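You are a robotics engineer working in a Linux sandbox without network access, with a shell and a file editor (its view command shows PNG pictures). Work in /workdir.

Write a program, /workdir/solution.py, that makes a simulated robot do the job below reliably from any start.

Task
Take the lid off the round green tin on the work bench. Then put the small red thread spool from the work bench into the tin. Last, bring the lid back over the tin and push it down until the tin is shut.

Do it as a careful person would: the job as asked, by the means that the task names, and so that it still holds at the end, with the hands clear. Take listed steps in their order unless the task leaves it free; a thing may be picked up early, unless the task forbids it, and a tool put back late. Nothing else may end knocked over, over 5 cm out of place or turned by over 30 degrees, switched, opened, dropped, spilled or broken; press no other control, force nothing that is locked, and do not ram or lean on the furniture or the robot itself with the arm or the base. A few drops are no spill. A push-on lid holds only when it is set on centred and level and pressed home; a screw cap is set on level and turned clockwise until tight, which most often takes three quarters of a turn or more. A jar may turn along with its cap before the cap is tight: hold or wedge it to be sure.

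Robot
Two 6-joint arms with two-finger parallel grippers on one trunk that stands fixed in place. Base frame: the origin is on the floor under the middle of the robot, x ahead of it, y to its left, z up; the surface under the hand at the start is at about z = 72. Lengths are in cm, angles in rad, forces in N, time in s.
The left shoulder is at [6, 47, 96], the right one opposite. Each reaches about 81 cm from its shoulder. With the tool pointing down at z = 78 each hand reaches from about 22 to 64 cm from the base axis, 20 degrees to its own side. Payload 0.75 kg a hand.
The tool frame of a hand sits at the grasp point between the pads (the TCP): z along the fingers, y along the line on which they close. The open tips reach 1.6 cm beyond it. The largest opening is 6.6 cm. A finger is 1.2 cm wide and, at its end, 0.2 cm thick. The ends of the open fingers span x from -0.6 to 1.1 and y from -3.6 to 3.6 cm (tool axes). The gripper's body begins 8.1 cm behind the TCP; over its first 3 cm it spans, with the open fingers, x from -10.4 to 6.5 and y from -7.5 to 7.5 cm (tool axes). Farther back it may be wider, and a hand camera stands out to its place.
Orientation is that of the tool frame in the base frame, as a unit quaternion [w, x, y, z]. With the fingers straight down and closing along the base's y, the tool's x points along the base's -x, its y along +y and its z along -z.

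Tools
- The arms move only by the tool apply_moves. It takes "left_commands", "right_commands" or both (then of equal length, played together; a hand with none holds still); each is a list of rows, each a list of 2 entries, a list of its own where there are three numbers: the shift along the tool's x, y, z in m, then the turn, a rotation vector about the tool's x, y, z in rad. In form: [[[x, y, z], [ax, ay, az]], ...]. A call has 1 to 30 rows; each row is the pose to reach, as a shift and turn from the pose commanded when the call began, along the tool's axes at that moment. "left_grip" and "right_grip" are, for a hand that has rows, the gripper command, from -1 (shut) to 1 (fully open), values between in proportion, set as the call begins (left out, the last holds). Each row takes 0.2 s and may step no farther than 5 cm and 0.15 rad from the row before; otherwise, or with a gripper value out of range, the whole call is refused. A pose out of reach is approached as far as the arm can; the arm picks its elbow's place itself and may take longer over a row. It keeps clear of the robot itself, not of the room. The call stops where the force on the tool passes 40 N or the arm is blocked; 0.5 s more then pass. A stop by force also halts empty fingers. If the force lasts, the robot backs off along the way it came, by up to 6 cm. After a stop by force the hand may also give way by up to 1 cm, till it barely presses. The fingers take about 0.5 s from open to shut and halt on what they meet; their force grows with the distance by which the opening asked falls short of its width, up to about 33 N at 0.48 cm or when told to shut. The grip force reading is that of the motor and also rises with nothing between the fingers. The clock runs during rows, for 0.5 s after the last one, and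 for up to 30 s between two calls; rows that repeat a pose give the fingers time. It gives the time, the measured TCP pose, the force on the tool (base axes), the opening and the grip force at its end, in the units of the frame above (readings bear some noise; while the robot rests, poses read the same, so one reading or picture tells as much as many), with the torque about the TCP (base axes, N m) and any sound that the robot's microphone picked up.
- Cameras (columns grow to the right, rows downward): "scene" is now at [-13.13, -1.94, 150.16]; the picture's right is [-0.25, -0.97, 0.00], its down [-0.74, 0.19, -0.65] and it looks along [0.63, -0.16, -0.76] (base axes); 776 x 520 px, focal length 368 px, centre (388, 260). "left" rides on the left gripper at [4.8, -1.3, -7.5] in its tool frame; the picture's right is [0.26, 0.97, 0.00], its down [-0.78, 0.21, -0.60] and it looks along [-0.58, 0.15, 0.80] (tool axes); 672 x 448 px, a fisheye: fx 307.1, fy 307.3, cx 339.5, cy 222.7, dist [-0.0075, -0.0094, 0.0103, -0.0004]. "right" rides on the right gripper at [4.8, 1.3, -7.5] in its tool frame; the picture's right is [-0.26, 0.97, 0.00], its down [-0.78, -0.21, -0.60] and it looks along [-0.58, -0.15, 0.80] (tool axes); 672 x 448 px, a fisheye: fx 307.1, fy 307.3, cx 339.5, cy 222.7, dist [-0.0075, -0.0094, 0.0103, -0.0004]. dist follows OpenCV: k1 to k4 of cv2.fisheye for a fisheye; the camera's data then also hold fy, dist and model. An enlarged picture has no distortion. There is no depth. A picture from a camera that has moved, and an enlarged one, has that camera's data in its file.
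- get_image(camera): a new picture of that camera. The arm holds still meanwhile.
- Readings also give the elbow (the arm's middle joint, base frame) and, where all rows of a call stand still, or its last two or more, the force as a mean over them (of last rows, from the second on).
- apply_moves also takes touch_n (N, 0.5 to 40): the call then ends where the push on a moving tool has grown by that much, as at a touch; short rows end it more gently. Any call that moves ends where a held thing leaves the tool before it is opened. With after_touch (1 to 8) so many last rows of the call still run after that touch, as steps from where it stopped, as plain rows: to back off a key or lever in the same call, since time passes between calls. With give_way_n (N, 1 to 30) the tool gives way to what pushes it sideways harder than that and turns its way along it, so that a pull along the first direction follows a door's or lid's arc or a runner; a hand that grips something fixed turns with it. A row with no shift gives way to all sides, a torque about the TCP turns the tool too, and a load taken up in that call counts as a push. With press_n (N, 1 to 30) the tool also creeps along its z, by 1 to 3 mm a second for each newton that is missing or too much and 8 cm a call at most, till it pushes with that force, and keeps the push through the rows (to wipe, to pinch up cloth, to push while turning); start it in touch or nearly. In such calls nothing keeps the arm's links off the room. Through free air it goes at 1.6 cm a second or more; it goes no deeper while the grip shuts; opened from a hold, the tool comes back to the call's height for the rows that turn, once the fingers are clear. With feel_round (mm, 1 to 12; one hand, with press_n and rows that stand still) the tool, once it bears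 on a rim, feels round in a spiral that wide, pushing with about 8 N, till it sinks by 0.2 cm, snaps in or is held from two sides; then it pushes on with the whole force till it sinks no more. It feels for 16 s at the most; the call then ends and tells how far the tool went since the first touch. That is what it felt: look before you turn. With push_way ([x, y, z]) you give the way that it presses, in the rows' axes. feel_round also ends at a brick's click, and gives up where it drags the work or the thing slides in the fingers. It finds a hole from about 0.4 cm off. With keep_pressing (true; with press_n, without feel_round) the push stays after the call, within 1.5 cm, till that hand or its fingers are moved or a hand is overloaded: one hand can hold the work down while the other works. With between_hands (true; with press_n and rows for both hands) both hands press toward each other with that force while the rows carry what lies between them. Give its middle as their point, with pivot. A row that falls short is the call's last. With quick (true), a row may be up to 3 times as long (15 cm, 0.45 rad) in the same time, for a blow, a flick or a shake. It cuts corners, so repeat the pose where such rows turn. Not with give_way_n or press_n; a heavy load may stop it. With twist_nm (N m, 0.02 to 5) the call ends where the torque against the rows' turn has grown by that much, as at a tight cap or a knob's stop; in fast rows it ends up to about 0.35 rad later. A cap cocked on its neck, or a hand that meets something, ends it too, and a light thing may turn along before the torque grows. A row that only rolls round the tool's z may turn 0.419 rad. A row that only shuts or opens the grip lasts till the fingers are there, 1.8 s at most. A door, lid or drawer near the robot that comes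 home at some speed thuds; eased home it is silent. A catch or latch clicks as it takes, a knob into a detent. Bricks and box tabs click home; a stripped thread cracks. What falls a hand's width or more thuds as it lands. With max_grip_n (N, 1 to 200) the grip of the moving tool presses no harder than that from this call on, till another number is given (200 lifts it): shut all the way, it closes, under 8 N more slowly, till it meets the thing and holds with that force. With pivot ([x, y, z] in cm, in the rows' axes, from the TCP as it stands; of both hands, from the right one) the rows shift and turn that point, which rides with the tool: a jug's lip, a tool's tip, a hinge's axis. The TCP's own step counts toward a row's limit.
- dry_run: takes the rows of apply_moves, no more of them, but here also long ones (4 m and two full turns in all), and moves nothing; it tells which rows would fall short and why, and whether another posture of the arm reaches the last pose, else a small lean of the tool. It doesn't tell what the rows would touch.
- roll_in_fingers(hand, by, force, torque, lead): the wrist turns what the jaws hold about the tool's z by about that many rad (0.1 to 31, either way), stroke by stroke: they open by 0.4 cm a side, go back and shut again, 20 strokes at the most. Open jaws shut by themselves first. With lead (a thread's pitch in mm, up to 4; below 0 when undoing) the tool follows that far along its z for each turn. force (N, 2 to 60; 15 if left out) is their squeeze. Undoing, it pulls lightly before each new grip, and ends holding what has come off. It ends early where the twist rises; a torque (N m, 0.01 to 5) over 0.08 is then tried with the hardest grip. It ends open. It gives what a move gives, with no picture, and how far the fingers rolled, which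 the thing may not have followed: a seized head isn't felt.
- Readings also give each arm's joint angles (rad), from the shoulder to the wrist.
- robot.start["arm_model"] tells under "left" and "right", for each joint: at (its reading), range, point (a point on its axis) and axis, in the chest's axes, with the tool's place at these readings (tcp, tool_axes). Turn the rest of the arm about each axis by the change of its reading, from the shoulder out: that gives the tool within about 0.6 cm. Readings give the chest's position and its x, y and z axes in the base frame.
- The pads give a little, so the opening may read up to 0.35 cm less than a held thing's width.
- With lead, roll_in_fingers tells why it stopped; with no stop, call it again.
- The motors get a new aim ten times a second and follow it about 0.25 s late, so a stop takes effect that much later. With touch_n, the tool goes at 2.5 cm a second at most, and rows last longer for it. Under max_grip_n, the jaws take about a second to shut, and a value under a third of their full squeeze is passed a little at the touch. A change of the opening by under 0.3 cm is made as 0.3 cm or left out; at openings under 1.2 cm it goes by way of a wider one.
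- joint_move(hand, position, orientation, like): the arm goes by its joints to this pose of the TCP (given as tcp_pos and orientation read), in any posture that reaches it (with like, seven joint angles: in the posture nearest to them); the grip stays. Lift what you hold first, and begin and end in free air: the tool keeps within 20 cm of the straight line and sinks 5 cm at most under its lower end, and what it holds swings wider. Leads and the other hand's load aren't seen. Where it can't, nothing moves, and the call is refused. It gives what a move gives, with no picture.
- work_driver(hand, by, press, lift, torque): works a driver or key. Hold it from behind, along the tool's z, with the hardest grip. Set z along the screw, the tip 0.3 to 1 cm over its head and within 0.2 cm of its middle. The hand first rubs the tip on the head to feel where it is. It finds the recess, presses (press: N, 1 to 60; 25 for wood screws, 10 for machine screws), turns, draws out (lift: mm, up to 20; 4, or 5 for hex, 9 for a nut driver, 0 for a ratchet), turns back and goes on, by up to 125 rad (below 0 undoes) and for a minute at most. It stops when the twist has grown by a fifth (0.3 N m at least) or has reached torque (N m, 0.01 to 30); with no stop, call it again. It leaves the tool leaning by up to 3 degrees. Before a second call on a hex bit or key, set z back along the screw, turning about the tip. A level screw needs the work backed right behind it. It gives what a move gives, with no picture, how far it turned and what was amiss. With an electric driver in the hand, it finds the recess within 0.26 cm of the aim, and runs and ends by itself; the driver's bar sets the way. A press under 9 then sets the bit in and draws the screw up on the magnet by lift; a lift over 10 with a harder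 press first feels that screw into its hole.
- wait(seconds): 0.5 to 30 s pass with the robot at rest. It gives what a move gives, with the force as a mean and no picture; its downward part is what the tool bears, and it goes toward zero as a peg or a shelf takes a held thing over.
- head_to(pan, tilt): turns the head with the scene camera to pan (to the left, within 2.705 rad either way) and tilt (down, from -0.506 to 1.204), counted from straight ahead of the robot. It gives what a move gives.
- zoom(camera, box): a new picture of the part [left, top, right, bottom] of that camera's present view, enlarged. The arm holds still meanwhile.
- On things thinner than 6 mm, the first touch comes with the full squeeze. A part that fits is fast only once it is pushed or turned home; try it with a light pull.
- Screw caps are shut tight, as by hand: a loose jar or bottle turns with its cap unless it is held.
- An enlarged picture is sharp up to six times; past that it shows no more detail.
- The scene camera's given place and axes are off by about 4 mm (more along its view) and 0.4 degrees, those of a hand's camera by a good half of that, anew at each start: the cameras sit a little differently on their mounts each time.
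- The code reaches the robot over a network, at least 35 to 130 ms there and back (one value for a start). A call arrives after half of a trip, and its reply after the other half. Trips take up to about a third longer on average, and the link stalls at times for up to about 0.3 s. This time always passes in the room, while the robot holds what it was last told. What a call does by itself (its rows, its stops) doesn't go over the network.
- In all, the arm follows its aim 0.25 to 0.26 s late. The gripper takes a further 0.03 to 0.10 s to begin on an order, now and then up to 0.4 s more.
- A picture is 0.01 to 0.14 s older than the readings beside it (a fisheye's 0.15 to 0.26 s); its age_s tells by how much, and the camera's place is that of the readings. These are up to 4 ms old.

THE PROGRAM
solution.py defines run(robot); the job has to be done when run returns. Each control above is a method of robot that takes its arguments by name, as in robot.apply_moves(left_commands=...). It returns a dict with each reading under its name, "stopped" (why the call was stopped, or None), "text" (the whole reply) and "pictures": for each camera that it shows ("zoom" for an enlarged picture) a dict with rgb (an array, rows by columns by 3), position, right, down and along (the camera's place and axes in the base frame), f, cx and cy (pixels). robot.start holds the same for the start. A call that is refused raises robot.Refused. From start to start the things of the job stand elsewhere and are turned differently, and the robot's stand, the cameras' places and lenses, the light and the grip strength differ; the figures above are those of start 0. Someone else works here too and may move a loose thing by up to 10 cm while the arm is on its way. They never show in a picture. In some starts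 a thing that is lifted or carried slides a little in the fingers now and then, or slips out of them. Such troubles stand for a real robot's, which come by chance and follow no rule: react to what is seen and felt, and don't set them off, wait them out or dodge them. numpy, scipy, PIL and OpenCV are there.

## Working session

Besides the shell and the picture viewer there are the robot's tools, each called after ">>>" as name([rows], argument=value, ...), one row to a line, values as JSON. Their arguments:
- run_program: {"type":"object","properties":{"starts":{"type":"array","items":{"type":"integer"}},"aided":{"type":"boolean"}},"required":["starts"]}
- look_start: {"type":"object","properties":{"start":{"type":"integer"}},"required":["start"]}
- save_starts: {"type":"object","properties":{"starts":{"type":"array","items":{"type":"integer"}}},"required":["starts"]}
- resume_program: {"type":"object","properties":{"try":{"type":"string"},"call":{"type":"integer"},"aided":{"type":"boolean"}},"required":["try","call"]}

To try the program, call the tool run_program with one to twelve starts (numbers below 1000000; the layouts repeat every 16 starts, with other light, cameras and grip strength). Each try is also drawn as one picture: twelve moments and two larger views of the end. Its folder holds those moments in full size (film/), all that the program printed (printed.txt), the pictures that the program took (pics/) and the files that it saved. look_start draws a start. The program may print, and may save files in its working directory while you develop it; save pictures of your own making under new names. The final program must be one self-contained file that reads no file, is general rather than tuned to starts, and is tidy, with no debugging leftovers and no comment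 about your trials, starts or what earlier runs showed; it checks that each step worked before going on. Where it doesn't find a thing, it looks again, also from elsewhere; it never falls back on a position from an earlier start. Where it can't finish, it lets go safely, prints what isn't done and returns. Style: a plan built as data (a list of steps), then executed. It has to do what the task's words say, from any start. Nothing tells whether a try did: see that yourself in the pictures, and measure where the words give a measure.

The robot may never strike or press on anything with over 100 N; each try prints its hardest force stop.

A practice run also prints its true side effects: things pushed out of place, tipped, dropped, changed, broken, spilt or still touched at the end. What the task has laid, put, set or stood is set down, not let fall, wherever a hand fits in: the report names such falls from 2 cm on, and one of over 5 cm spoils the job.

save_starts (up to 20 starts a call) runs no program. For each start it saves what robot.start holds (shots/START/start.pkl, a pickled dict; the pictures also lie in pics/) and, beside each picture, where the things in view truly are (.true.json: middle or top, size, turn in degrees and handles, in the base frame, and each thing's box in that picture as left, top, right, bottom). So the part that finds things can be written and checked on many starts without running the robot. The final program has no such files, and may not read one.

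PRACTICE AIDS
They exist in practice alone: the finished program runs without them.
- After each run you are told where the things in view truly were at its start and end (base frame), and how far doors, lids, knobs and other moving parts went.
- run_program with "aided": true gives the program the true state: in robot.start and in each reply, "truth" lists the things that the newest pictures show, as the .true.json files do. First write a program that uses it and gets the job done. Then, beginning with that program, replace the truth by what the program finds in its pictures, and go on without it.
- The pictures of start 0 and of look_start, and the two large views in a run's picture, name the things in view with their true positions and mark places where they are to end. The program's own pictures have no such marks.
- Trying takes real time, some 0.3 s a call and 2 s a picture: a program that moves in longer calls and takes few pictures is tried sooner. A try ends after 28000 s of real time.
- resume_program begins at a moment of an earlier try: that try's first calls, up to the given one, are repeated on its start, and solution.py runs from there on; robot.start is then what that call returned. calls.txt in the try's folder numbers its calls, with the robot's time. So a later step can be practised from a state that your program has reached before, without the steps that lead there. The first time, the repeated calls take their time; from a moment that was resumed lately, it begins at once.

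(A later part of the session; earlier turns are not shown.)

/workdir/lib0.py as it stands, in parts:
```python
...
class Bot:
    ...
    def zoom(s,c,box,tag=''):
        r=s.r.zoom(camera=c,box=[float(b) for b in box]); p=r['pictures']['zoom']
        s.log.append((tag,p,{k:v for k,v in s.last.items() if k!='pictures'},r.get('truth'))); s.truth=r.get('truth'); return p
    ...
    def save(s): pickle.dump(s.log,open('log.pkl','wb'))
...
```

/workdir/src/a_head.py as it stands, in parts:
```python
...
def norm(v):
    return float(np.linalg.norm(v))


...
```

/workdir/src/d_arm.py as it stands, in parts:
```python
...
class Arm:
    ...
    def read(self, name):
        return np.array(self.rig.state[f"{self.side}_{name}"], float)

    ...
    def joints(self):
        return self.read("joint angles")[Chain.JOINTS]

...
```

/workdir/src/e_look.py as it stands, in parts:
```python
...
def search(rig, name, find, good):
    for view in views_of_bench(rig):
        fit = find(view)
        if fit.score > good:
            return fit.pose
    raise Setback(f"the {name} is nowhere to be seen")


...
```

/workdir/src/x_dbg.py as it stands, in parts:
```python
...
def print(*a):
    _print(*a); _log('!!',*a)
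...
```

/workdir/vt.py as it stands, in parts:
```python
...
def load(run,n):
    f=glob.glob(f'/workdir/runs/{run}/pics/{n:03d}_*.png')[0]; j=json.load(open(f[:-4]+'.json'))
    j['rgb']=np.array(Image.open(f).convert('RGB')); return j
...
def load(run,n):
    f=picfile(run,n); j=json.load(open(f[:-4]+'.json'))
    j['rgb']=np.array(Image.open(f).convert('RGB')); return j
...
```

>>> run_program(starts=[62,63,64,65,66,67])

```text
start 62: the program ran to its end; ended at 153 s after 120 calls; force stops 0; side effects: none; picture: runs/022_start62/film.png
truly, at the start (base frame, cm): biscuit tin middle [46.5, -7.9, 76.2], turned -84.0 degrees; thread spool middle [46.0, 16.6, 74.1], turned 153.0 degrees; lid middle [46.5, -7.9, 80.8], turned -84.0 degrees
truly, at the end (base frame, cm): biscuit tin middle [46.3, -8.1, 76.2], turned -84.0 degrees; thread spool middle [45.8, -8.2, 74.5], turned 163.0 degrees; lid middle [46.3, -8.1, 80.8], turned -83.0 degrees
truly, parts that move: kitchen scale tare button slides from 0 (shut) to 2 (open) mm: -0 at the start, -0 to -0 on the way, -0 at the end; top left pedestal drawer slides from 0 (shut) to 425 (open) mm: 0 at the start, 0 to 0 on the way, 0 at the end; top right pedestal drawer slides from 0 (shut) to 425 (open) mm: 0 at the start, 0 to 0 on the way, 0 at the end; second right pedestal drawer slides from 0 (shut) to 425 (open) mm: 0 at the start, 0 to 0 on the way, 0 at the end; second left pedestal drawer slides from 0 (shut) to 425 (open) mm: 0 at the start, 0 to 0 on the way, 0 at the end
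Done: the spool is in the tin and the tin is shut.

start 63: the program ran to its end; ended at 124 s after 97 calls; force stops 0; side effects: none; picture: runs/022_start63/film.png
truly, at the start (base frame, cm): biscuit tin middle [38.6, -4.3, 76.2], turned -89.0 degrees; thread spool middle [29.2, 20.4, 74.1], turned 28.0 degrees; lid middle [38.6, -4.3, 80.8], turned -89.0 degrees; long wound shuttle middle [52.5, 19.1, 72.7], turned -87.0 degrees; weaving comb middle [60.7, 16.6, 72.5], turned -96.0 degrees
truly, at the end (base frame, cm): biscuit tin middle [38.7, -4.4, 76.2], turned -88.0 degrees; thread spool middle [38.4, -3.0, 74.5], turned 18.0 degrees; kitchen scale tare button middle [53.6, -27.4, 73.9], slid to -0.0 (shut 0.0, open 0.2); lid middle [38.7, -4.4, 80.8], turned -87.0 degrees; threading hook middle [59.5, 39.2, 72.4], turned -77.0 degrees; long wound shuttle middle [52.5, 19.1, 72.7], turned -87.0 degrees
truly, parts that move: kitchen scale tare button slides from 0 (shut) to 2 (open) mm: -0 at the start, -0 to -0 on the way, -0 at the end
Done: the spool is in the tin and the tin is shut.

start 64: the program ran to its end; ended at 123 s after 101 calls; force stops 0; side effects: none; picture: runs/022_start64/film.png
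truly, at the start (base frame, cm): biscuit tin middle [38.2, 0.7, 76.2], turned -90.0 degrees; thread spool middle [46.4, 23.2, 74.1], turned 87.0 degrees; lid middle [38.2, 0.7, 80.8], turned -90.0 degrees; kitchen scale tare button middle [52.7, -22.7, 73.9], slid to -0.0 (shut 0.0, open 0.2); kitchen scale middle [61.3, -17.1, 72.9], turned -90.0 degrees; long wound shuttle middle [52.5, 23.8, 72.7], turned -88.0 degrees
truly, at the end (base frame, cm): biscuit tin middle [38.2, 0.8, 76.2], turned -90.0 degrees; thread spool middle [37.0, 1.7, 74.5], turned 61.0 degrees; kitchen scale tare button middle [52.7, -22.7, 73.9], slid to -0.0 (shut 0.0, open 0.2); long wound shuttle middle [52.5, 23.8, 72.7], turned -88.0 degrees; threading hook middle [59.9, 43.7, 72.4], turned -78.0 degrees
truly, parts that move: kitchen scale tare button slides from 0 (shut) to 2 (open) mm: -0 at the start, -0 to -0 on the way, -0 at the end
Done: the spool is in the tin and the tin is shut.

start 65: the program ran to its end; ended at 153 s after 118 calls; force stops 0; side effects: none; picture: runs/022_start65/film.png
truly, at the start (base frame, cm): biscuit tin middle [46.4, -10.2, 76.2], turned -83.0 degrees; thread spool middle [46.2, 10.1, 74.1], turned 159.0 degrees; lid middle [46.4, -10.2, 80.8], turned -83.0 degrees; long wound shuttle middle [58.0, 14.4, 72.7], turned -82.0 degrees; weaving comb middle [66.4, 12.7, 72.5], turned -90.0 degrees
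truly, at the end (base frame, cm): biscuit tin middle [46.3, -10.3, 76.2], turned -83.0 degrees; thread spool middle [46.1, -10.3, 74.5], turned 127.0 degrees; lid middle [46.3, -10.3, 80.8], turned -82.0 degrees
truly, parts that move: kitchen scale tare button slides from 0 (shut) to 2 (open) mm: -0 at the start, -0 to -0 on the way, -0 at the end; top left pedestal drawer slides from 0 (shut) to 425 (open) mm: 0 at the start, 0 to 0 on the way, 0 at the end; top right pedestal drawer slides from 0 (shut) to 425 (open) mm: 0 at the start, 0 to 0 on the way, 0 at the end; second right pedestal drawer slides from 0 (shut) to 425 (open) mm: 0 at the start, 0 to 0 on the way, 0 at the end; second left pedestal drawer slides from 0 (shut) to 425 (open) mm: 0 at the start, 0 to 0 on the way, 0 at the end
Done: the spool is in the tin and the tin is shut.

start 66: the program ran to its end; ended at 111 s after 94 calls; force stops 0; side effects: none; picture: runs/022_start66/film.png
truly, at the start (base frame, cm): biscuit tin middle [39.5, -7.7, 76.2], turned -94.0 degrees; thread spool middle [27.9, 10.6, 74.1], turned -32.0 degrees; lid middle [39.5, -7.7, 80.8], turned -94.0 degrees; long wound shuttle middle [55.5, 14.4, 72.7], turned -92.0 degrees; weaving comb middle [63.4, 11.1, 72.5], turned -101.0 degrees; kitchen scale tare button middle [52.3, -32.0, 73.9], slid to -0.0 (shut 0.0, open 0.2)
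truly, at the end (base frame, cm): biscuit tin middle [39.6, -7.5, 76.2], turned -94.0 degrees; thread spool middle [39.6, -7.9, 74.5], turned -52.0 degrees; kitchen scale tare button middle [52.3, -32.0, 73.9], slid to -0.0 (shut 0.0, open 0.2); lid middle [39.6, -7.5, 80.8], turned -93.0 degrees
truly, parts that move: kitchen scale tare button slides from 0 (shut) to 2 (open) mm: -0 at the start, -0 to -0 on the way, -0 at the end; top left pedestal drawer slides from 0 (shut) to 425 (open) mm: 0 at the start, 0 to 0 on the way, 0 at the end
Done: the spool is in the tin and the tin is shut.

start 67: the program ran to its end; ended at 120 s after 95 calls; force stops 0; side effects: none; picture: runs/022_start67/film.png
truly, at the start (base frame, cm): biscuit tin middle [43.5, -0.8, 76.2], turned -84.0 degrees; thread spool middle [45.8, 16.1, 74.1], turned 55.0 degrees; lid middle [43.5, -0.8, 80.8], turned -84.0 degrees; long wound shuttle middle [55.3, 23.6, 72.7], turned -82.0 degrees; weaving comb middle [63.7, 21.9, 72.5], turned -91.0 degrees; kitchen scale tare button middle [60.4, -22.6, 73.9], slid to -0.0 (shut 0.0, open 0.2); pick-up stick middle [70.7, 26.8, 72.2], turned -86.0 degrees; threading hook middle [60.5, 44.3, 72.4], turned -72.0 degrees; kitchen scale middle [68.3, -16.1, 72.9], turned -84.0 degrees
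truly, at the end (base frame, cm): biscuit tin middle [43.3, -0.5, 76.2], turned -84.0 degrees; thread spool middle [42.7, 0.5, 74.5], turned 44.0 degrees; long wound shuttle middle [55.3, 23.6, 72.7], turned -82.0 degrees; threading hook middle [60.5, 44.3, 72.4], turned -72.0 degrees
truly, parts that move: kitchen scale tare button slides from 0 (shut) to 2 (open) mm: -0 at the start, -0 to -0 on the way, -0 at the end; top left pedestal drawer slides from 0 (shut) to 425 (open) mm: 0 at the start, 0 to 0 on the way, 0 at the end; second left pedestal drawer slides from 0 (shut) to 425 (open) mm: 0 at the start, 0 to 0 on the way, 0 at the end; top right pedestal drawer slides from 0 (shut) to 425 (open) mm: 0 at the start, 0 to 0 on the way, 0 at the end; second right pedestal drawer slides from 0 (shut) to 425 (open) mm: 0 at the start, 0 to 0 on the way, 0 at the end
Done: the spool is in the tin and the tin is shut.
```

View /workdir/runs/022_start67/film.png

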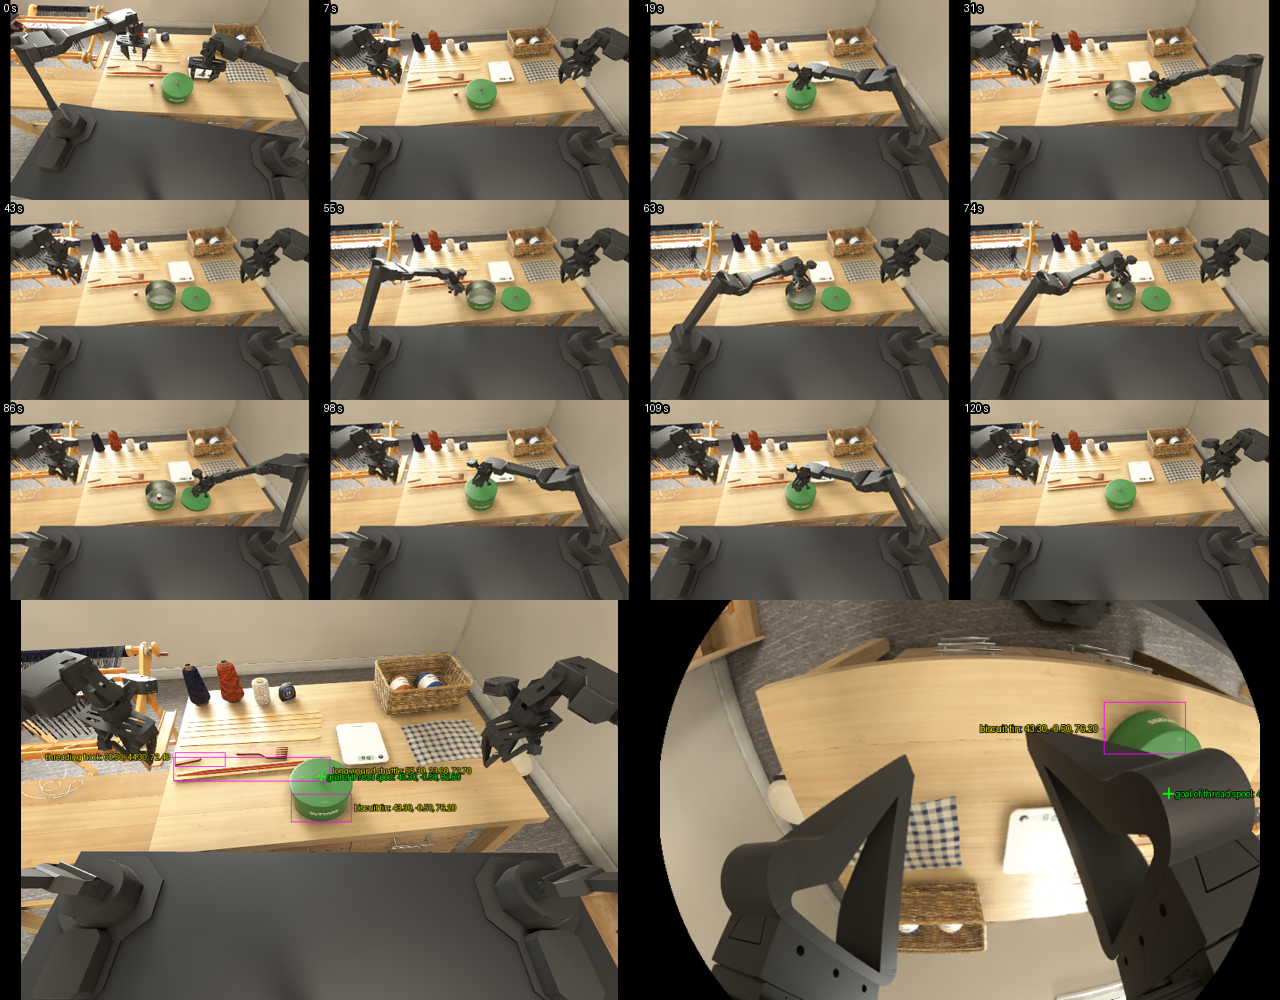

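```bash
cd /workdir && ls runs/022_start67 runs/022_start67/pics | tail -50; tail -15 runs/022_start67/calls.txt; cp solution.py sol_v022.py
```

```text
028_right.json
028_right.png
041_zoom.json
041_zoom.png
042_zoom.json
042_zoom.png
043_zoom.json
043_zoom.png
044_zoom.json
044_zoom.png
048_left.json
048_left.png
050_left.json
050_left.png
052_left.json
052_left.png
057_zoom.json
057_zoom.png
058_left.json
058_left.png
061_zoom.json
061_zoom.png
062_left.json
062_left.png
073_zoom.json
073_zoom.png
074_zoom.json
074_zoom.png
075_zoom.json
075_zoom.png
079_right.json
079_right.png
082_right.json
082_right.png
084_right.json
084_right.png
087_right.json
087_right.png
091_right.json
091_right.png
094_right.json
094_right.png
095_zoom.json
095_zoom.png
112_zoom.json
112_zoom.png
113_zoom.json
113_zoom.png
114_zoom.json
114_zoom.png
81 100.9 s apply_moves
82 102.1 s apply_moves
83 103.3 s apply_moves
84 104.5 s apply_moves
85 105.7 s apply_moves
86 108.1 s apply_moves
87 109.3 s apply_moves
88 110.5 s apply_moves
89 111.7 s apply_moves
90 113.3 s apply_moves
91 114.5 s apply_moves
92 119.1 s apply_moves
93 119.2 s zoom
94 119.4 s zoom
95 119.6 s zoom
```

```bash
cd /workdir && ls runs/022_start67/pics | head -20 && python3 -c "
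from PIL import Image
import glob
f=sorted(glob.glob('runs/022_start67/pics/*zoom.png'))
a=Image.open(f[2]);b=Image.open('runs/022_start67/pics/113_zoom.png')
o=Image.new('RGB',(a.width+b.width,a.height));o.paste(a,(0,0));o.paste(b,(a.width,0));o.save('/tmp/cmp67.png');print(f[2])"
```

```text
000_left.json
000_left.png
000_right.json
000_right.png
000_scene.json
000_scene.png
005_scene.json
005_scene.png
006_zoom.json
006_zoom.png
007_zoom.json
007_zoom.png
008_zoom.json
008_zoom.png
009_zoom.json
009_zoom.png
013_right.json
013_right.png
015_right.json
015_right.png
runs/022_start67/pics/008_zoom.png
```

View /tmp/cmp67.png

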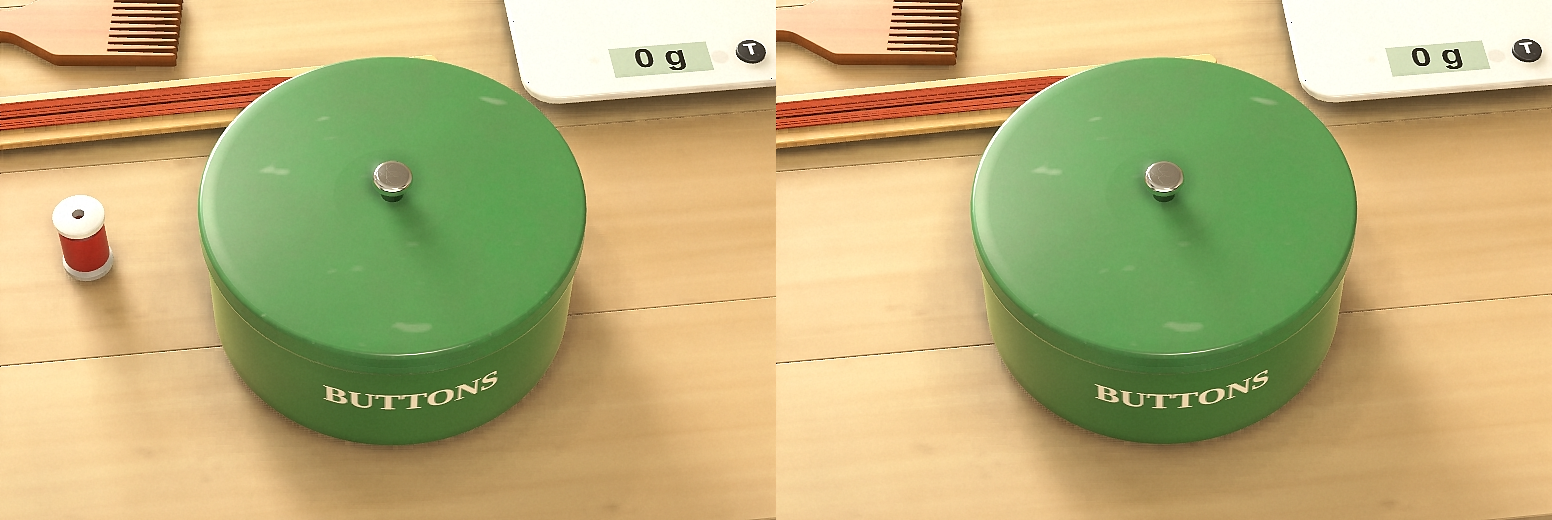

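```bash
cd /workdir && grep -n "FORCED" runs/021_start60/dbg.txt && awk '/FORCED/{p=1} p' runs/021_start60/dbg.txt | cut -c1-230 | head -75
```

```text
60:FORCED DROP 4
FORCED DROP 4
    51 grip l t 65.2 p [33.97  6.12 76.46] F [ 2 -4  4] ld [-5 18  8  4 -6 -5] o 3.96 L[ 39.6  -30.1   72.02]/0 T[41.7 -6.7 72. ]/0 S[33.  10.1 73.4]/90
    52 grip l t 66.8 p [33.93  6.1  76.46] F [-2  2  3] ld [-5 18  8  4 -6 -5] o 0.0 L[ 39.6  -30.1   72.02]/0 T[41.7 -6.7 72. ]/0 S[33.  10.1 73.4]/90
    53 nudge l t 68.0 p [34.03  6.02 75.78] e [ 0.03  0.02 -0.1 ] F [-8 12  5] ld [ 2 19 -2  3  2 -5] o 0.0 L[ 39.6  -30.1   72.02]/0 T[41.7 -6.7 72. ]/0 S[33.  10.1 73.4]/90
!! Trying to put the spool into the tin: the spool slipped out of the fingers.
    54 grip l t 69.6 p [34.    6.   75.76] F [-7 10  5] ld [ 2 19 -2  3  2 -5] o 4.61 L[ 39.6  -30.1   72.02]/0 T[41.7 -6.7 72. ]/0 S[33.  10.1 73.4]/90
    55 move l t 72.0 p [34.05  6.03 88.74] e [ 0.05  0.03 -0.26] F [  0  -1 -10] ld [  1 -21  -8   0   6   0] o 4.61 L[ 39.6  -30.1   72.02]/0 T[41.7 -6.7 72. ]/0 S[33.  10.1 73.4]/90
    56 move l t 76.0 p [ 29.77  38.22 105.36] e [-0.23  0.2   0.34] F [ 2 -2 -9] ld [ 4 -8 -8 -4  4  5] o 4.61 L[ 39.6  -30.1   72.02]/0 T[41.7 -6.7 72. ]/0 S[33.  10.1 73.4]/90
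== spool_is_in_tin
  * fit_tin scene 0.86 [43.1  -6.83 72.  ] tilt [0. 0.] 0.0s
  * find_spool scene 0.78 [34.05 10.11 73.4 ] tilt [-19.05  54.04] 0.3s
== -> False
== pick_up_spool
  * fit_tin scene 0.85 [43.1  -6.83 72.  ] tilt [0. 0.] 0.0s
  * find_spool scene 0.78 [34.05 10.11 73.4 ] tilt [-19.12  54.01] 0.3s
  way left ((np.float64(-0.7128400344359775), np.float64(-2.9178538571431814)), WayIn(lean=np.float64(0.30000000000000004), height=3.0, short=np.float64(1.5)))
  way right ((np.float64(-0.6040018468123898), np.float64(-2.8288266892285643)), WayIn(lean=np.float64(0.30000000000000004), height=3.0, short=np.float64(1.5)))
-- pass_spool_on
    62 grip l t 78.9 p [ 29.75  38.28 105.44] F [ 4 -3 -5] ld [ 4 -8 -8 -4  4  5] o 5.2 L[ 39.6  -30.1   72.02]/0 T[41.7 -6.7 72. ]/0 S[33.  10.1 73.4]/90
    63 move l t 83.2 p [32.56 14.81 84.44] e [ 0.08  0.26 -0.3 ] F [-8 11  2] ld [ 6 17 -8  4 -5 -3] o 5.2 L[ 39.6  -30.1   72.02]/0 T[41.7 -6.7 72. ]/0 S[33.  10.1 73.4]/90
  * fit_spool hand 0.87 [32.91  8.85 73.1 ] tilt [-16.92  54.54] 0.0s
    65 move l t 85.3 p [32.81  9.61 78.38] e [ 0.08  0.19 -0.24] F [-7 11  5] ld [ 6 16 -3  4 -6  2] o 5.2 L[ 39.6  -30.1   72.02]/0 T[41.7 -6.7 72. ]/0 S[33.  10.1 73.4]/90
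  * fit_spool hand 0.85 [32.8  9.2 73.3] tilt [-16.74  54.51] 0.0s
    67 move l t 86.8 p [32.95  8.84 74.31] e [ 0.05 -0.02 -0.09] F [-8 10  6] ld [ 3 19 -4  4 -3 -5] o 5.2 L[ 39.6  -30.1   72.02]/0 T[41.7 -6.7 72. ]/0 S[33.  10.1 73.4]/90
  * fit_spool hand 0.89 [32.67  9.13 73.19] tilt [-16.05  54.51] 0.0s
    69 nudge l t 88.2 p [32.83  8.66 73.98] e [ 0.06 -0.1  -0.01] F [-1  3  6] ld [ 0 19  0  3 -3  2] o 5.2 L[ 39.6  -30.1   72.02]/0 T[41.7 -6.7 72. ]/0 S[33.  10.1 73.4]/90
    70 grip l t 91.4 p [32.89  8.66 73.9 ] F [-2  2  5] ld [ 0 19  0  3 -3  2] o 1.46 L[ 39.6  -30.1   72.02]/0 T[41.7 -6.7 72. ]/0 S[33.  10.1 73.4]/90
    71 move l t 93.6 p [32.87  8.75 84.66] e [-0.02  0.09 -0.04] F [  0   0 -10] ld [  0 -20  -7  -3   4   6] o 1.46 L[ 39.6  -30.1   72.02]/0 T[41.7 -6.7 72. ]/0 S[32.9 10.1 84.1]/94
    72 move l t 95.2 p [31.99  1.1  84.7 ] e [-0.01  0.1   0.  ] F [-8 18  1] ld [ 3 21 -8 -1  5  1] o 1.46 L[ 39.6  -30.1   72.02]/0 T[41.7 -6.7 72. ]/0 S[31.9  2.6 84.1]/93
    73 move l t 97.6 p [31.86  0.9  75.1 ] e [-0.14 -0.1  -0.  ] F [ 1 -4  4] ld [-1 19  8  1 -6 -4] o 1.46 L[ 39.6  -30.1   72.02]/0 T[41.7 -6.7 72. ]/0 S[31.9  2.4 74.5]/93
    74 nudge l t 98.8 p [32.05  1.09 74.36] e [ 0.05  0.09 -0.05] F [-6 10  5] ld [ 0 19 -2 -2 -6 -1] o 1.46 L[ 39.6  -30.1   72.02]/0 T[41.7 -6.7 72. ]/0 S[32.1  2.6 73.7]/93
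    75 nudge l t 100.0 p [32.08  1.04 73.93] e [0.08 0.04 0.26] F [-8 16 11] ld [  4  25   3   4 -12  -2] o 1.45 L[ 39.6  -30.1   72.02]/0 T[41.7 -6.7 72. ]/0 S[32.1  2.6 73.4]/90
    76 nudge l t 101.2 p [32.15  0.96 73.87] e [ 0.15 -0.04  0.63] F [-4  6 12] ld [  2  33   0   2 -13  -2] o 1.43 L[ 39.6  -30.1   72.02]/0 T[41.7 -6.7 72. ]/0 S[32.2  2.5 73.4]/90
    77 nudge l t 102.4 p [32.15  0.95 73.86] e [ 0.15 -0.05 -0.01] F [-2  3 14] ld [ 0 44  4  6  4  0] o 1.43 L[ 39.6  -30.1   72.02]/0 T[41.7 -6.7 72. ]/0 S[32.2  2.5 73.4]/90
    78 relax l t 103.6 p [32.19  0.99 73.88] F [ 2 -4  0] ld [ 1  0  0  0 -1  1] o 1.43 L[ 39.6  -30.1   72.02]/0 T[41.7 -6.7 72. ]/0 S[32.2  2.5 73.4]/90
    79 grip l t 105.2 p [31.54  0.58 73.98] F [-2 -5  3] ld [ 1  0  0  0 -1  1] o 5.15 L[ 39.6  -30.1   72.02]/0 T[41.7 -6.7 72. ]/0 S[32.2  2.5 73.4]/90
    80 move l t 107.8 p [32.2   1.09 88.46] e [ 0.66  0.51 -0.54] F [ 0  0 -9] ld [  6 -23  -8   4   6   2] o 5.22 L[ 39.6  -30.1   72.02]/0 T[41.7 -6.7 72. ]/0 S[32.2  2.5 73.4]/90
    81 move l t 112.2 p [ 30.02  38.51 105.28] e [0.02 0.49 0.26] F [ 1 -2 -8] ld [  6 -14  -8  -4   5   6] o 5.22 L[ 39.6  -30.1   72.02]/0 T[41.7 -6.7 72. ]/0 S[32.2  2.5 73.4]/90
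  * fit_tin scene 0.84 [43.1  -6.83 72.  ] tilt [0. 0.] 0.0s
  * find_spool scene 0.76 [33.37  2.39 73.4 ] tilt [-29.64  49.03] 0.1s
  way left ((np.float64(-0.7143482281594089), np.float64(-2.9183063152602102)), WayIn(lean=np.float64(0.30000000000000004), height=3.0, short=np.float64(1.5)))
  way right ((np.float64(0.0), np.float64(-0.08180099355461348)), WayIn(lean=np.float64(0.1), height=3.0, short=np.float64(0.75)))
    84 grip r t 114.0 p [ 29.89 -38.13 105.34] F [ 0 -1 -7] ld [ -2 -13  -8  -4   5  -2] o 5.19 L[ 39.6  -30.1   72.02]/0 T[41.7 -6.7 72. ]/0 S[32.2  2.5 73.4]/90
    85 move r t 118.2 p [ 32.89 -19.81  95.  ] e [ 0.04  0.07 -0.44] F [ -9 -10  -1] ld [ 3 12 -3  4 -6 -6] o 5.19 L[ 39.6  -30.1   72.02]/0 T[41.7 -6.7 72. ]/0 S[32.2  2.5 73.4]/90
    86 move r t 122.5 p [35.83 -1.76 85.09] e [ 0.02 -0.13 -0.46] F [-13 -19  -1] ld [ 4 15 -5  4  3 -4] o 5.19 L[ 39.6  -30.1   72.02]/0 T[41.7 -6.7 72. ]/0 S[32.2  2.5 73.4]/90
    86 move r t 122.5 p [35.83 -1.76 85.09] e [ 0.02 -0.13 -0.46] F [-13 -19  -1] ld [ 4 15 -5  4  3 -4] o 5.19 L[ 39.6  -30.1   72.02]/0 T[41.7 -6.7 72. ]/0 S[32.2  2.5 73.4]/90
  * fit_spool hand 0.7 [32.16  3.08 73.05] tilt [-28.03  49.97] 0.0s
    88 move r t 124.7 p [32.89  3.66 81.48] e [0.43 1.11 2.1 ] F [-4 -6 16] ld [ 2 28  8  2 -5  3] o 5.24 L[ 39.6  -30.1   72.02]/0 T[39.5 -4.6 75.2]/22 S[31.8  2.9 73.4]/90
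  * fit_spool hand 0.0 [31.17  5.67 72.1 ] tilt [-22.43  52.69] 0.0s
  * find_spool hand 0.0 None 0.0s
!! Trying to put the spool into the tin: the hand's camera does not show the spool.
    90 move r t 126.5 p [32.99  3.18 87.34] e [ 0.1  -0.48 -1.66] F [-1 -3 -7] ld [  2 -28  -4   1  -2   5] o 5.19 L[ 39.6  -30.1   72.02]/0 T[40.3 -6.4 72. ]/0 S[31.8  2.9 73.4]/90
    91 move r t 127.7 p [32.9   2.97 88.58] e [-0.09 -0.21 -0.42] F [-1 -1 -8] ld [  0 -19  -8   0   6   2] o 5.19 L[ 39.6  -30.1   72.02]/0 T[40.3 -6.4 72. ]/0 S[31.8  2.9 73.4]/90
    92 move r t 131.9 p [ 31.54 -17.58  97.27] e [ 0.07 -0.08  0.47] F [10 12  1] ld [ -1 -14   6  -4   5   6] o 5.19 L[ 39.6  -30.1   72.02]/0 T[40.3 -6.4 72. ]/0 S[31.8  2.9 73.4]/90
    93 move r t 136.1 p [ 29.74 -38.26 105.13] e [-0.3  -0.28  0.11] F [7 4 0] ld [  6 -10  -1  -4   6   6] o 5.19 L[ 39.6  -30.1   72.02]/0 T[40.3 -6.4 72. ]/0 S[31.8  2.9 73.4]/90
    93 move r t 136.1 p [ 29.74 -38.26 105.13] e [-0.3  -0.28  0.11] F [7 4 0] ld [  6 -10  -1  -4   6   6] o 5.19 L[ 39.6  -30.1   72.02]/0 T[40.3 -6.4 72. ]/0 S[31.8  2.9 73.4]/90
== spool_is_in_tin
  * fit_tin scene 0.77 [41.62 -6.61 72.  ] tilt [0. 0.] 0.0s
  * find_spool scene 0.75 [32.98  2.8  73.4 ] tilt [-31.39  47.93] 0.2s
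== -> False
== pick_up_spool
  * fit_tin scene 0.72 [41.63 -6.63 72.  ] tilt [0. 0.] 0.0s
  * find_spool scene 0.75 [32.97  2.8  73.4 ] tilt [-31.36  47.95] 0.1s
  way left ((np.float64(-0.6040018468123898), np.float64(-2.619045481972183)), WayIn(lean=np.float64(0.30000000000000004), height=3.0, short=np.float64(1.5)))
  way right ((np.float64(0.0), np.float64(-0.13236040768597404)), WayIn(lean=np.float64(0.1), height=3.0, short=np.float64(0.75)))
    98 grip r t 138.5 p [ 29.74 -38.27 105.13] F [7 4 0] ld [  6 -10  -1  -4   6   6] o 5.19 L[ 39.6  -30.1   72.02]/0 T[40.3 -6.4 72. ]/0 S[31.8  2.9 73.4]/90
    99 move r t 142.7 p [ 32.69 -19.71  94.82] e [ 0.05 -0.01 -0.52] F [-10 -11  -2] ld [ 4 13 -6  4 -3 -6] o 5.19 L[ 39.6  -30.1   72.02]/0 T[40.3 -6.4 72. ]/0 S[31.8  2.9 73.4]/90
    100 move r t 147.1 p [35.67 -1.33 85.03] e [ 0.12 -0.2  -0.52] F [-13 -19  -1] ld [ 5 14 -3  4  0 -4] o 5.19 L[ 39.6  -30.1   72.02]/0 T[40.3 -6.4 72. ]/0 S[31.8  2.9 73.4]/90
    100 move r t 147.1 p [35.67 -1.33 85.03] e [ 0.12 -0.2  -0.52] F [-13 -19  -1] ld [ 5 14 -3  4  0 -4] o 5.19 L[ 39.6  -30.1   72.02]/0 T[40.3 -6.4 72. ]/0 S[31.8  2.9 73.4]/90
  * fit_spool hand 0.04 [32.5   3.   73.88] tilt [-24.32  51.88] 0.0s
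  * find_spool hand 0.0 None 0.0s
!! Trying to put the spool into the tin: the hand's camera does not show the spool.
    102 move r t 148.5 p [35.64 -1.46 88.67] e [-0.03 -0.13 -0.33] F [-2 -2 -9] ld [  0 -22  -7  -2   5   2] o 5.19 L[ 39.6  -30.1   72.02]/0 T[40.3 -6.4 72. ]/0 S[31.8  2.9 73.4]/90
    103 move r t 152.7 p [ 32.91 -19.72  97.24] e [ 0.07 -0.    0.39] F [11 12  0] ld [ -3 -15   5  -3   6   5] o 5.19 L[ 39.6  -30.1   72.02]/0 T[40.3 -6.4 72. ]/0 S[31.8  2.9 73.4]/90
    104 move r t 157.1 p [ 29.98 -38.29 105.16] e [-0.06 -0.31  0.14] F [9 5 3] ld [  6 -14   3  -4   6   6] o 5.19 L[ 39.6  -30.1   72.02]/0 T[40.3 -6.4 72. ]/0 S[31.8  2.9 73.4]/90
```

```bash
cd /workdir && ls; ls shots | head -30; cat > /tmp/fz.py <<'E'
import json,glob,numpy as np
F=[]
for d in sorted(glob.glob('runs/019_*')+glob.glob('runs/015_*')):
    try:
        calls={c['n']:c for c in map(json.loads,open(d+'/calls.jsonl'))}
        for j in map(json.loads,open(d+'/joints.txt')):
            if 'settle' in j['who'] or 'close_in' in j['who']:
                F.append((calls[j['n']]['r'][j['side']+'_contact_force'][2],d,j['n'],j['who']))
    except Exception as e: print(d,e)
F.sort()
print(len(F),np.percentile([f[0] for f in F],[0,5,50,95,99,100]));print(F[-5:])
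E
python3 /tmp/fz.py
```

```text
an1.py
an2.py
an3.py
an4.py
an5.py
an6.py
build.sh
exp.py
lib0.py
mont.py
pics
runs
shots
sol_keep.py
sol_v022.py
solution.py
src
start0
summ.py
t1.py
t10.py
t11.py
t12.py
t13.py
t14.py
t2.py
t3.py
t4.py
t5.py
t6.py
t7.py
t8.py
t9.py
vt.py
0
1
10
11
12
13
14
15
16
17
18
19
2
20
21
22
23
24
25
26
27
28
29
3
30
31
32
33
34
35
216 [-7.    -3.525  2.4    6.325  6.985  8.1  ]
[(6.8, 'runs/019_start51', 48, ['move', 'g', 'close_in', 'grip_spool']), (6.9, 'runs/019_start47', 46, ['nudge', 'g', 'settle', 'grip_spool']), (7.0, 'runs/019_start52', 45, ['move', 'g', 'close_in', 'grip_spool']), (7.0, 'runs/019_start52', 73, ['nudge', 'g', 'settle', 'grip_lid']), (8.1, 'runs/019_start52', 41, ['move', 'g', 'close_in', 'grip_spool'])]
```

```bash
cd /workdir && cat > /tmp/dist.py <<'E'
import re,glob,numpy as np
for f in sorted(glob.glob('runs/*/dbg.txt')):
    prev={}; txt=open(f).read()
    if 'FORCED' in txt: txt=txt[:txt.index('FORCED')]
    step=''
    for l in txt.split('\n'):
        if l.startswith('==') : step=l
        cur={k:np.array(v.split(),float) for k,v in re.findall(r' ([LTS])\[([^\]]*)\]/',l)}
        m=re.search(r' o ([\d.]+)',l)
        if not m: continue
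        o=float(m.group(1))
        for k in cur:
            if k in prev and o>4 and prev['o']>4 and np.linalg.norm((cur[k]-prev[k])[:2])>1.5:
                print(f[5:-8],step,k,prev[k],'->',cur[k],'d',np.linalg.norm(cur[k]-prev[k]).round(1),'gap to tin',(np.linalg.norm((cur[k]-cur['T'])[:2])-9.8).round(1))
        prev.update(cur); prev['o']=o
E
python3 /tmp/dist.py; python3 - <<'E'
import json,glob,numpy as np
for s in range(16):
    T=S=None
    for f in glob.glob(f'/workdir/shots/{s}/pics/*.true.json')+glob.glob(f'/workdir/shots/{s}/*.true.json'):
        d=json.load(open(f))
        for t in (d if isinstance(d,list) else d.get('things',[])):
            if t['name']=='biscuit tin':T=np.array(t['centre'])
            if t['name']=='thread spool':S=np.array(t['centre'])
    print(s,T,S,None if T is None or S is None else round(np.linalg.norm((T-S)[:2])-9.8,1))
E
```

```text
012_start27 == pick_up_spool S [30.  12.1 74.1] -> [39.4 15.3 74.1] d 9.9 gap to tin 7.8
014_start33 == pick_up_spool S [46.2 10.1 74.1] -> [44.1 18.1 74.1] d 8.3 gap to tin 18.8
015_start44 == pick_up_spool S [44.8 22.  74.1] -> [51.5 25.6 74.1] d 7.6 gap to tin 23.8
015_start45 == pick_up_spool S [42.6  9.5 74.1] -> [46.7 14.3 74.1] d 6.3 gap to tin 12.0
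019_start51 == pick_up_spool S [45.8 16.1 74.1] -> [46.2 24.  74.1] d 7.9 gap to tin 15.1
020_start58 == pick_up_spool S [35.8 15.  74.1] -> [36.2  7.8 74.1] d 7.2 gap to tin 10.3
020_start59 == pick_up_spool S [30.  12.1 74.1] -> [31.4 18.3 74.1] d 6.4 gap to tin 11.3
021_start55 == pick_up_spool S [36.6 19.6 74.1] -> [43.5 15.  74.1] d 8.3 gap to tin 12.6
0 [38.2  0.7 76.2] [46.4 23.2 74.1] 14.1
1 [ 46.4 -10.2  76.2] [46.2 10.1 74.1] 10.5
2 [39.5 -7.6 76.2] [27.9 10.6 74.1] 11.8
3 [43.5 -0.8 76.2] [45.8 16.1 74.1] 7.3
4 [40.8 -3.4 76.2] [38.  33.  74.1] 26.7
5 [40.8 -3.9 76.2] [46.3 19.4 74.1] 14.1
6 [39.5 -7.4 76.2] [35.7 19.2 74.1] 17.1
7 [46.4 -7.1 76.2] [36.6 19.6 74.1] 18.6
8 [ 41.9 -11.7  76.2] [34.6 12.2 74.1] 15.2
9 [40.9 -0.8 76.2] [29.8 16.5 74.1] 10.8
10 [ 45.5 -10.1  76.2] [35.8 15.  74.1] 17.1
11 [37.1 -1.8 76.2] [30.  12.1 74.1] 5.8
12 [41.6 -6.5 76.2] [44.8 22.  74.1] 18.9
13 [40.1 -6.5 76.2] [42.6  9.5 74.1] 6.4
14 [46.5 -7.9 76.2] [46.  16.6 74.1] 14.7
15 [38.6 -4.3 76.2] [29.2 20.4 74.1] 16.6
```

```bash
cd /workdir && awk '/FORCED/{p=1} p' runs/021_start55/dbg.txt | sed 's/ L\[[^]]*\]\/[0-9]*//; s/ ld \[[^]]*\]//' | cut -c1-200 | head -90; python3 -c "
import pickle,numpy as np
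s=pickle.load(open('shots/0/start.pkl','rb'));print(np.array(s['arm_model']['right']['range']))"
```

```text
FORCED DROP 2
    55 grip l t 67.5 p [43.58 15.21 85.39] F [ 2 -2 -8] o 3.98 heard: thud T[46.  -7.3 72. ]/0 S[38.3 18.  73.4]/90
    56 grip l t 69.1 p [43.59 15.21 85.41] F [ 2 -3 -7] o 0.0 T[46.  -7.3 72. ]/0 S[38.3 18.  73.4]/90
    57 move l t 71.1 p [37.02  5.07 85.55] e [ 0.02  0.07 -0.05] F [-9 12  1] o 0.0 T[46.  -7.3 72. ]/0 S[38.3 18.  73.4]/90
!! Trying to put the spool into the tin: the spool slipped out of the fingers.
    58 grip l t 72.7 p [37.1   4.87 85.58] F [1 0 4] o 4.59 T[46.  -7.3 72. ]/0 S[38.3 18.  73.4]/90
    59 move l t 73.9 p [36.98  5.07 88.91] e [-0.12  0.2  -0.09] F [-1 -1 -7] o 4.59 T[46.  -7.3 72. ]/0 S[38.3 18.  73.4]/90
    60 move l t 77.9 p [ 29.73  38.16 105.38] e [-0.26  0.18  0.37] F [10 -5  3] o 4.59 T[46.  -7.3 72. ]/0 S[38.3 18.  73.4]/90
== spool_is_in_tin
  * fit_tin scene 0.94 [47.09 -6.96 72.  ] tilt [0. 0.] 0.0s
  * find_spool scene 0.7 [39.13 18.25 73.4 ] tilt [-48.94  29.8 ] 0.4s
== -> False
== pick_up_spool
  * fit_tin scene 0.95 [47.09 -6.96 72.  ] tilt [0. 0.] 0.0s
  * find_spool scene 0.7 [39.13 18.25 73.4 ] tilt [-49.01  29.67] 0.3s
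  way left ((np.float64(-0.7892450953107795), np.float64(-2.0063949404023242)), WayIn(lean=np.float64(0.40000000000000013), height=2.2, short=np.float64(4.5)))
  way right ((np.float64(-8.158327614975434), np.float64(-5.436743379803408)), WayIn(lean=np.float64(0.40000000000000013), height=3.0, short=np.float64(4.5)))
-- pass_spool_on
    66 grip l t 80.7 p [ 29.73  38.16 105.37] F [ 9 -4  2] o 5.19 T[46.  -7.3 72. ]/0 S[38.3 18.  73.4]/90
    67 move l t 83.9 p [35.27 20.89 84.62] e [ 0.16  0.2  -0.12] F [-8  8  3] o 5.19 T[46.  -7.3 72. ]/0 S[38.3 18.  73.4]/90
  * fit_spool hand 0.74 [38.3  18.11 72.27] tilt [-50.75  26.54] 0.0s
    69 move l t 86.0 p [37.76 18.48 77.73] e [-0.01  0.09 -0.07] F [-8  8  6] o 5.19 T[46.  -7.3 72. ]/0 S[38.3 18.  73.4]/90
  * fit_spool hand 0.72 [38.52 18.21 72.48] tilt [-50.55  26.69] 0.0s
    71 move l t 87.5 p [39.05 18.17 73.77] e [0.22 0.12 0.2 ] F [-17  14  18] o 5.15 T[46.  -7.3 72. ]/0 S[38.3 18.  73.4]/90
  * fit_spool hand 0.72 [38.68 18.19 72.52] tilt [-50.17  27.49] 0.0s
    73 nudge l t 88.8 p [39.04 18.15 73.76] e [0.03 0.14 0.44] F [-6  8 23] o 5.1 T[46.  -7.3 72. ]/0 S[38.3 18.  73.4]/90
    74 nudge l t 90.0 p [39.05 18.14 73.74] e [0.04 0.13 0.42] F [-5 10 28] o 5.07 T[46.  -7.3 72. ]/0 S[38.3 18.  73.4]/90
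    75 nudge l t 91.7 p [39.07 18.16 73.74] e [0.06 0.15 0.42] F [ 5 -2  3] o 5.15 stops so far: 1, the hardest at 48 N stopped in row 3 (left hand): the force on the tool passed its limit at 48 N (th
!! Trying to put the spool into the tin: the left arm was stopped: stopped in row 3 (left hand): the force on the tool passed its limit at 48 N (the readings are from after the stop); the commanded po
    76 move l t 94.3 p [38.9  18.24 88.69] e [-0.17  0.08 -0.31] F [-1  0 -9] o 5.19 stops so far: 1, the hardest at 48 N T[46.  -7.3 72. ]/0 S[38.3 18.  73.4]/90
    77 move l t 97.5 p [ 29.63  38.09 105.21] e [-0.36  0.11  0.2 ] F [ 1 -2 -8] o 5.19 stops so far: 1, the hardest at 48 N T[46.  -7.3 72. ]/0 S[38.3 18.  73.4]/90
== spool_is_in_tin
  * fit_tin scene 0.93 [47.09 -6.96 72.  ] tilt [0. 0.] 0.0s
  * find_spool scene 0.7 [39.14 18.25 73.4 ] tilt [-48.94  29.8 ] 0.5s
== -> False
== pick_up_spool
  * fit_tin scene 0.94 [47.09 -6.96 72.  ] tilt [0. 0.] 0.0s
  * find_spool scene 0.7 [39.13 18.25 73.4 ] tilt [-48.97  29.74] 0.4s
  way left ((np.float64(-0.7892450953107759), np.float64(-2.006785750576248)), WayIn(lean=np.float64(0.40000000000000013), height=2.2, short=np.float64(4.5)))
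  way right ((np.float64(-8.156716709067595), np.float64(-5.436260108031055)), WayIn(lean=np.float64(0.40000000000000013), height=3.0, short=np.float64(4.5)))
-- pass_spool_on
    83 grip l t 100.4 p [ 29.62  38.1  105.22] F [ 2 -2 -8] o 5.19 stops so far: 1, the hardest at 48 N T[46.  -7.3 72. ]/0 S[38.3 18.  73.4]/90
    84 move l t 103.6 p [35.18 20.87 84.32] e [ 0.07  0.18 -0.42] F [-8  9  4] o 5.19 stops so far: 1, the hardest at 48 N T[46.  -7.3 72. ]/0 S[38.3 18.  73.4]/90
  * fit_spool hand 0.74 [38.33 18.11 72.22] tilt [-50.9   26.23] 0.0s
    86 move l t 105.7 p [38.03 18.55 77.71] e [ 0.23  0.17 -0.04] F [-7  8  5] o 5.19 stops so far: 1, the hardest at 48 N T[46.  -7.3 72. ]/0 S[38.3 18.  73.4]/90
  * fit_spool hand 0.72 [38.46 18.26 72.55] tilt [-50.62  26.56] 0.0s
    88 move l t 107.2 p [38.88 17.87 73.78] e [ 0.11 -0.23  0.13] F [-9  6  9] o 5.19 stops so far: 1, the hardest at 48 N T[46.  -7.3 72. ]/0 S[38.3 18.  73.4]/90
  * fit_spool hand 0.74 [38.67 18.25 72.52] tilt [-50.02  27.68] 0.0s
    90 nudge l t 108.5 p [38.97 17.84 73.8 ] e [-0.03 -0.23  0.48] F [-12   8  20] o 5.2 stops so far: 1, the hardest at 48 N T[46.  -7.3 72. ]/0 S[38.3 18.  73.4]/90
    91 nudge l t 109.7 p [38.99 17.78 73.8 ] e [-0.01 -0.29  0.48] F [-10   7  26] o 5.19 stops so far: 1, the hardest at 48 N T[46.  -7.3 72. ]/0 S[38.3 18.  73.4]/90
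    92 nudge l t 110.9 p [39.02 17.75 73.82] e [ 0.02 -0.32  0.5 ] F [-17  12  25] o 5.2 stops so far: 1, the hardest at 48 N T[46.  -7.3 72. ]/0 S[38.3 18.  73.4]/90
    93 nudge l t 112.1 p [39.07 17.71 73.86] e [ 0.07 -0.36  0.54] F [-14   7  29] o 5.2 stops so far: 1, the hardest at 48 N T[46.  -7.3 72. ]/0 S[38.3 18.  73.4]/90
    94 grip l t 114.9 p [38.47 16.74 73.78] F [-15  -1  24] o 2.58 stops so far: 1, the hardest at 48 N T[46.  -7.3 72. ]/0 S[37.4 16.9 73.4]/90
    95 move l t 117.1 p [39.27 18.03 83.77] e [ 0.8   1.29 -0.93] F [ 0  0 -9] o 2.58 stops so far: 1, the hardest at 48 N T[46.  -7.3 72. ]/0 S[38.3 18.3 83.4]/89
    96 move l t 119.4 p [36.79  5.44 83.79] e [-0.21  0.44 -0.91] F [-10  15   1] o 2.58 stops so far: 1, the hardest at 48 N T[46.  -7.3 72. ]/0 S[36.1  6.  83.5]/87
    97 move l t 121.6 p [37.03  5.09 74.66] e [ 0.03  0.09 -0.32] F [-2  2  4] o 2.58 stops so far: 1, the hardest at 48 N T[46.  -7.3 72. ]/0 S[36.3  5.6 74.3]/88
    98 nudge l t 122.8 p [36.96  5.07 73.83] e [-0.04  0.07 -0.15] F [-9 12  8] o 2.58 stops so far: 1, the hardest at 48 N T[46.  -7.3 72. ]/0 S[36.2  5.5 73.4]/88
    99 nudge l t 124.0 p [37.2   4.79 73.81] e [ 0.2  -0.21  0.66] F [-11  15  15] o 2.58 stops so far: 1, the hardest at 48 N T[46.  -7.3 72. ]/0 S[36.4  5.2 73.4]/89
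    100 nudge l t 125.1 p [37.23  4.77 73.82] e [ 0.23 -0.23  0.01] F [-5  9 17] o 2.58 stops so far: 1, the hardest at 48 N T[46.  -7.3 72. ]/0 S[36.5  5.2 73.4]/89
    101 relax l t 126.3 p [37.24  4.74 73.82] F [ 2 -2 -4] o 2.58 stops so far: 1, the hardest at 48 N T[46.  -7.3 72. ]/0 S[36.5  5.2 73.4]/89
    102 grip l t 127.9 p [37.39  4.66 73.82] F [ 1 -2 -1] o 5.19 stops so far: 1, the hardest at 48 N T[46.  -7.3 72. ]/0 S[36.6  5.1 73.4]/90
    103 move l t 130.5 p [37.37  4.67 88.69] e [-0.02  0.01 -0.31] F [ 0 -1 -8] o 5.19 stops so far: 1, the hardest at 48 N T[46.  -7.3 72. ]/0 S[36.6  5.1 73.4]/90
    104 move l t 134.7 p [ 29.68  38.38 105.26] e [-0.31  0.4   0.25] F [11 -5  3] o 5.19 stops so far: 1, the hardest at 48 N T[46.  -7.3 72. ]/0 S[36.6  5.1 73.4]/90
  * fit_tin scene 0.95 [47.09 -6.96 72.  ] tilt [0. 0.] 0.0s
  * find_spool scene 0.68 [37.36  5.33 73.4 ] tilt [-28.42  49.75] 0.5s
  way left ((np.float64(-0.7892450953107777), np.float64(-2.006516044761246)), WayIn(lean=np.float64(0.40000000000000013), height=2.2, short=np.float64(4.5)))
  way right ((np.float64(0.0), np.float64(-1.727182052856959)), WayIn(lean=np.float64(0.20000000000000004), height=3.0, short=np.float64(0.0)))
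    107 grip r t 137.0 p [ 29.64 -38.11 105.07] F [-5 -3 -6] o 5.19 stops so far: 1, the hardest at 48 N T[46.  -7.3 72. ]/0 S[36.6  5.1 73.4]/90
    108 move r t 141.3 p [ 34.7  -18.77  93.92] e [-0.24  0.14 -1.11] F [-11 -10  -2] o 5.19 stops so far: 1, the hardest at 48 N T[46.  -7.3 72. ]/0 S[36.6  5.1 73.4]/90
    109 move r t 145.7 p [40.04  0.29 83.97] e [-0.2  -0.   -1.02] F [-20 -25   0] o 5.19 stops so far: 1, the hardest at 48 N T[46.  -7.3 72. ]/0 S[36.6  5.1 73.4]/90
    109 move r t 145.7 p [40.04  0.29 83.97] e [-0.2  -0.   -1.02] F [-20 -25   0] o 5.19 stops so far: 1, the hardest at 48 N T[46.  -7.3 72. ]/0 S[36.6  5.1 73.4]/90
  * fit_spool hand 0.86 [36.36  6.17 72.82] tilt [-27.4   50.31] 0.0s
    111 move r t 147.8 p [37.03  5.19 78.48] e [ 0.13  0.03 -0.54] F [-19 -28   3] o 5.19 stops so far: 1, the hardest at 48 N T[46.  -7.3 72. ]/0 S[36.6  5.1 73.4]/90
  * fit_spool hand 0.88 [36.06  6.11 72.71] tilt [-28.2   49.85] 0.0s
    113 move r t 149.4 p [36.1   6.71 75.3 ] e [0.16 0.39 0.7 ] F [6 8 3] o 5.19 stops so far: 1, the hardest at 48 N T[46.  -7.3 72. ]/0 S[36.6  5.1 73.4]/90
  * fit_spool hand 0.89 [36.07  6.21 72.74] tilt [-28.64  49.5 ] 0.0s
    115 nudge r t 150.8 p [35.91  6.47 74.53] e [-0.   -0.    0.19] F [-2 -1  4] o 5.19 stops so far: 1, the hardest at 48 N T[46.  -7.3 72. ]/0 S[36.6  5.1 73.4]/90
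    116 grip r t 153.3 p [35.63  6.55 74.23] F [5 9 3] o 2.62 stops so far: 1, the hardest at 48 N T[46.  -7.4 72. ]/0 S[36.5  5.  73.5]/89
== set_spool_in_tin
    116 move r t 153.3 p [35.63  6.55 74.23] e [  0.    0.  -10.5] F [5 9 3] o 2.62 stops so far: 1, the hardest at 48 N T[46.  -7.4 72. ]/0 S[36.5  5.  73.5]/89
!! Trying to put the spool into the tin: the right hand cannot reach that far.
    116 move r t 153.3 p [35.63  6.55 74.23] e [  0.     0.   -11.77] F [5 9 3] o 2.62 stops so far: 1, the hardest at 48 N T[46.  -7.4 72. ]/0 S[36.5  5.  73.5]/89
!! While putting it back: the right hand cannot reach that far.
    117 grip r t 154.9 p [35.63  6.52 73.97] F [16 29  3] o 4.61 stops so far: 1, the hardest at 48 N T[46.  -7.4 72. ]/0 S[36.5  4.9 73.4]/90
    118 move r t 157.5 p [35.67  4.18 88.85] e [ 0.29 -0.36 -0.15] F [-1  0 -9] o 4.61 stops so far: 1, the hardest at 48 N T[46.1 -7.4 72. ]/0 S[36.5  4.9 73.4]/90
    119 move r t 161.7 p [ 32.96 -17.2   97.48] e [ 0.12 -0.28  0.55] F [12 14  1] o 4.61 stops so far: 1, the hardest at 48 N T[46.1 -7.4 72. ]/0 S[36.5  4.9 73.4]/90
    120 move r t 165.9 p [ 29.96 -38.16 105.31] e [-0.05 -0.14  0.3 ] F [14  5  4] o 4.61 stops so far: 1, the hardest at 48 N T[46.1 -7.4 72. ]/0 S[36.5  4.9 73.4]/90
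    120 move r t 165.9 p [ 29.96 -38.16 105.31] e [-0.05 -0.14  0.3 ] F [14  5  4] o 4.61 stops so far: 1, the hardest at 48 N T[46.1 -7.4 72. ]/0 S[36.5  4.9 73.4]/90
== spool_is_in_tin
  * fit_tin scene 0.93 [47.12 -7.03 72.  ] tilt [0. 0.] 0.0s
[[-3.05433  3.05433]
 [-1.81514  1.22173]
 [ 0.       0.     ]
 [ 0.03491  3.10669]
 [-3.05433  3.05433]
 [-1.8326   2.19911]
 [-3.05433  3.05433]]
```

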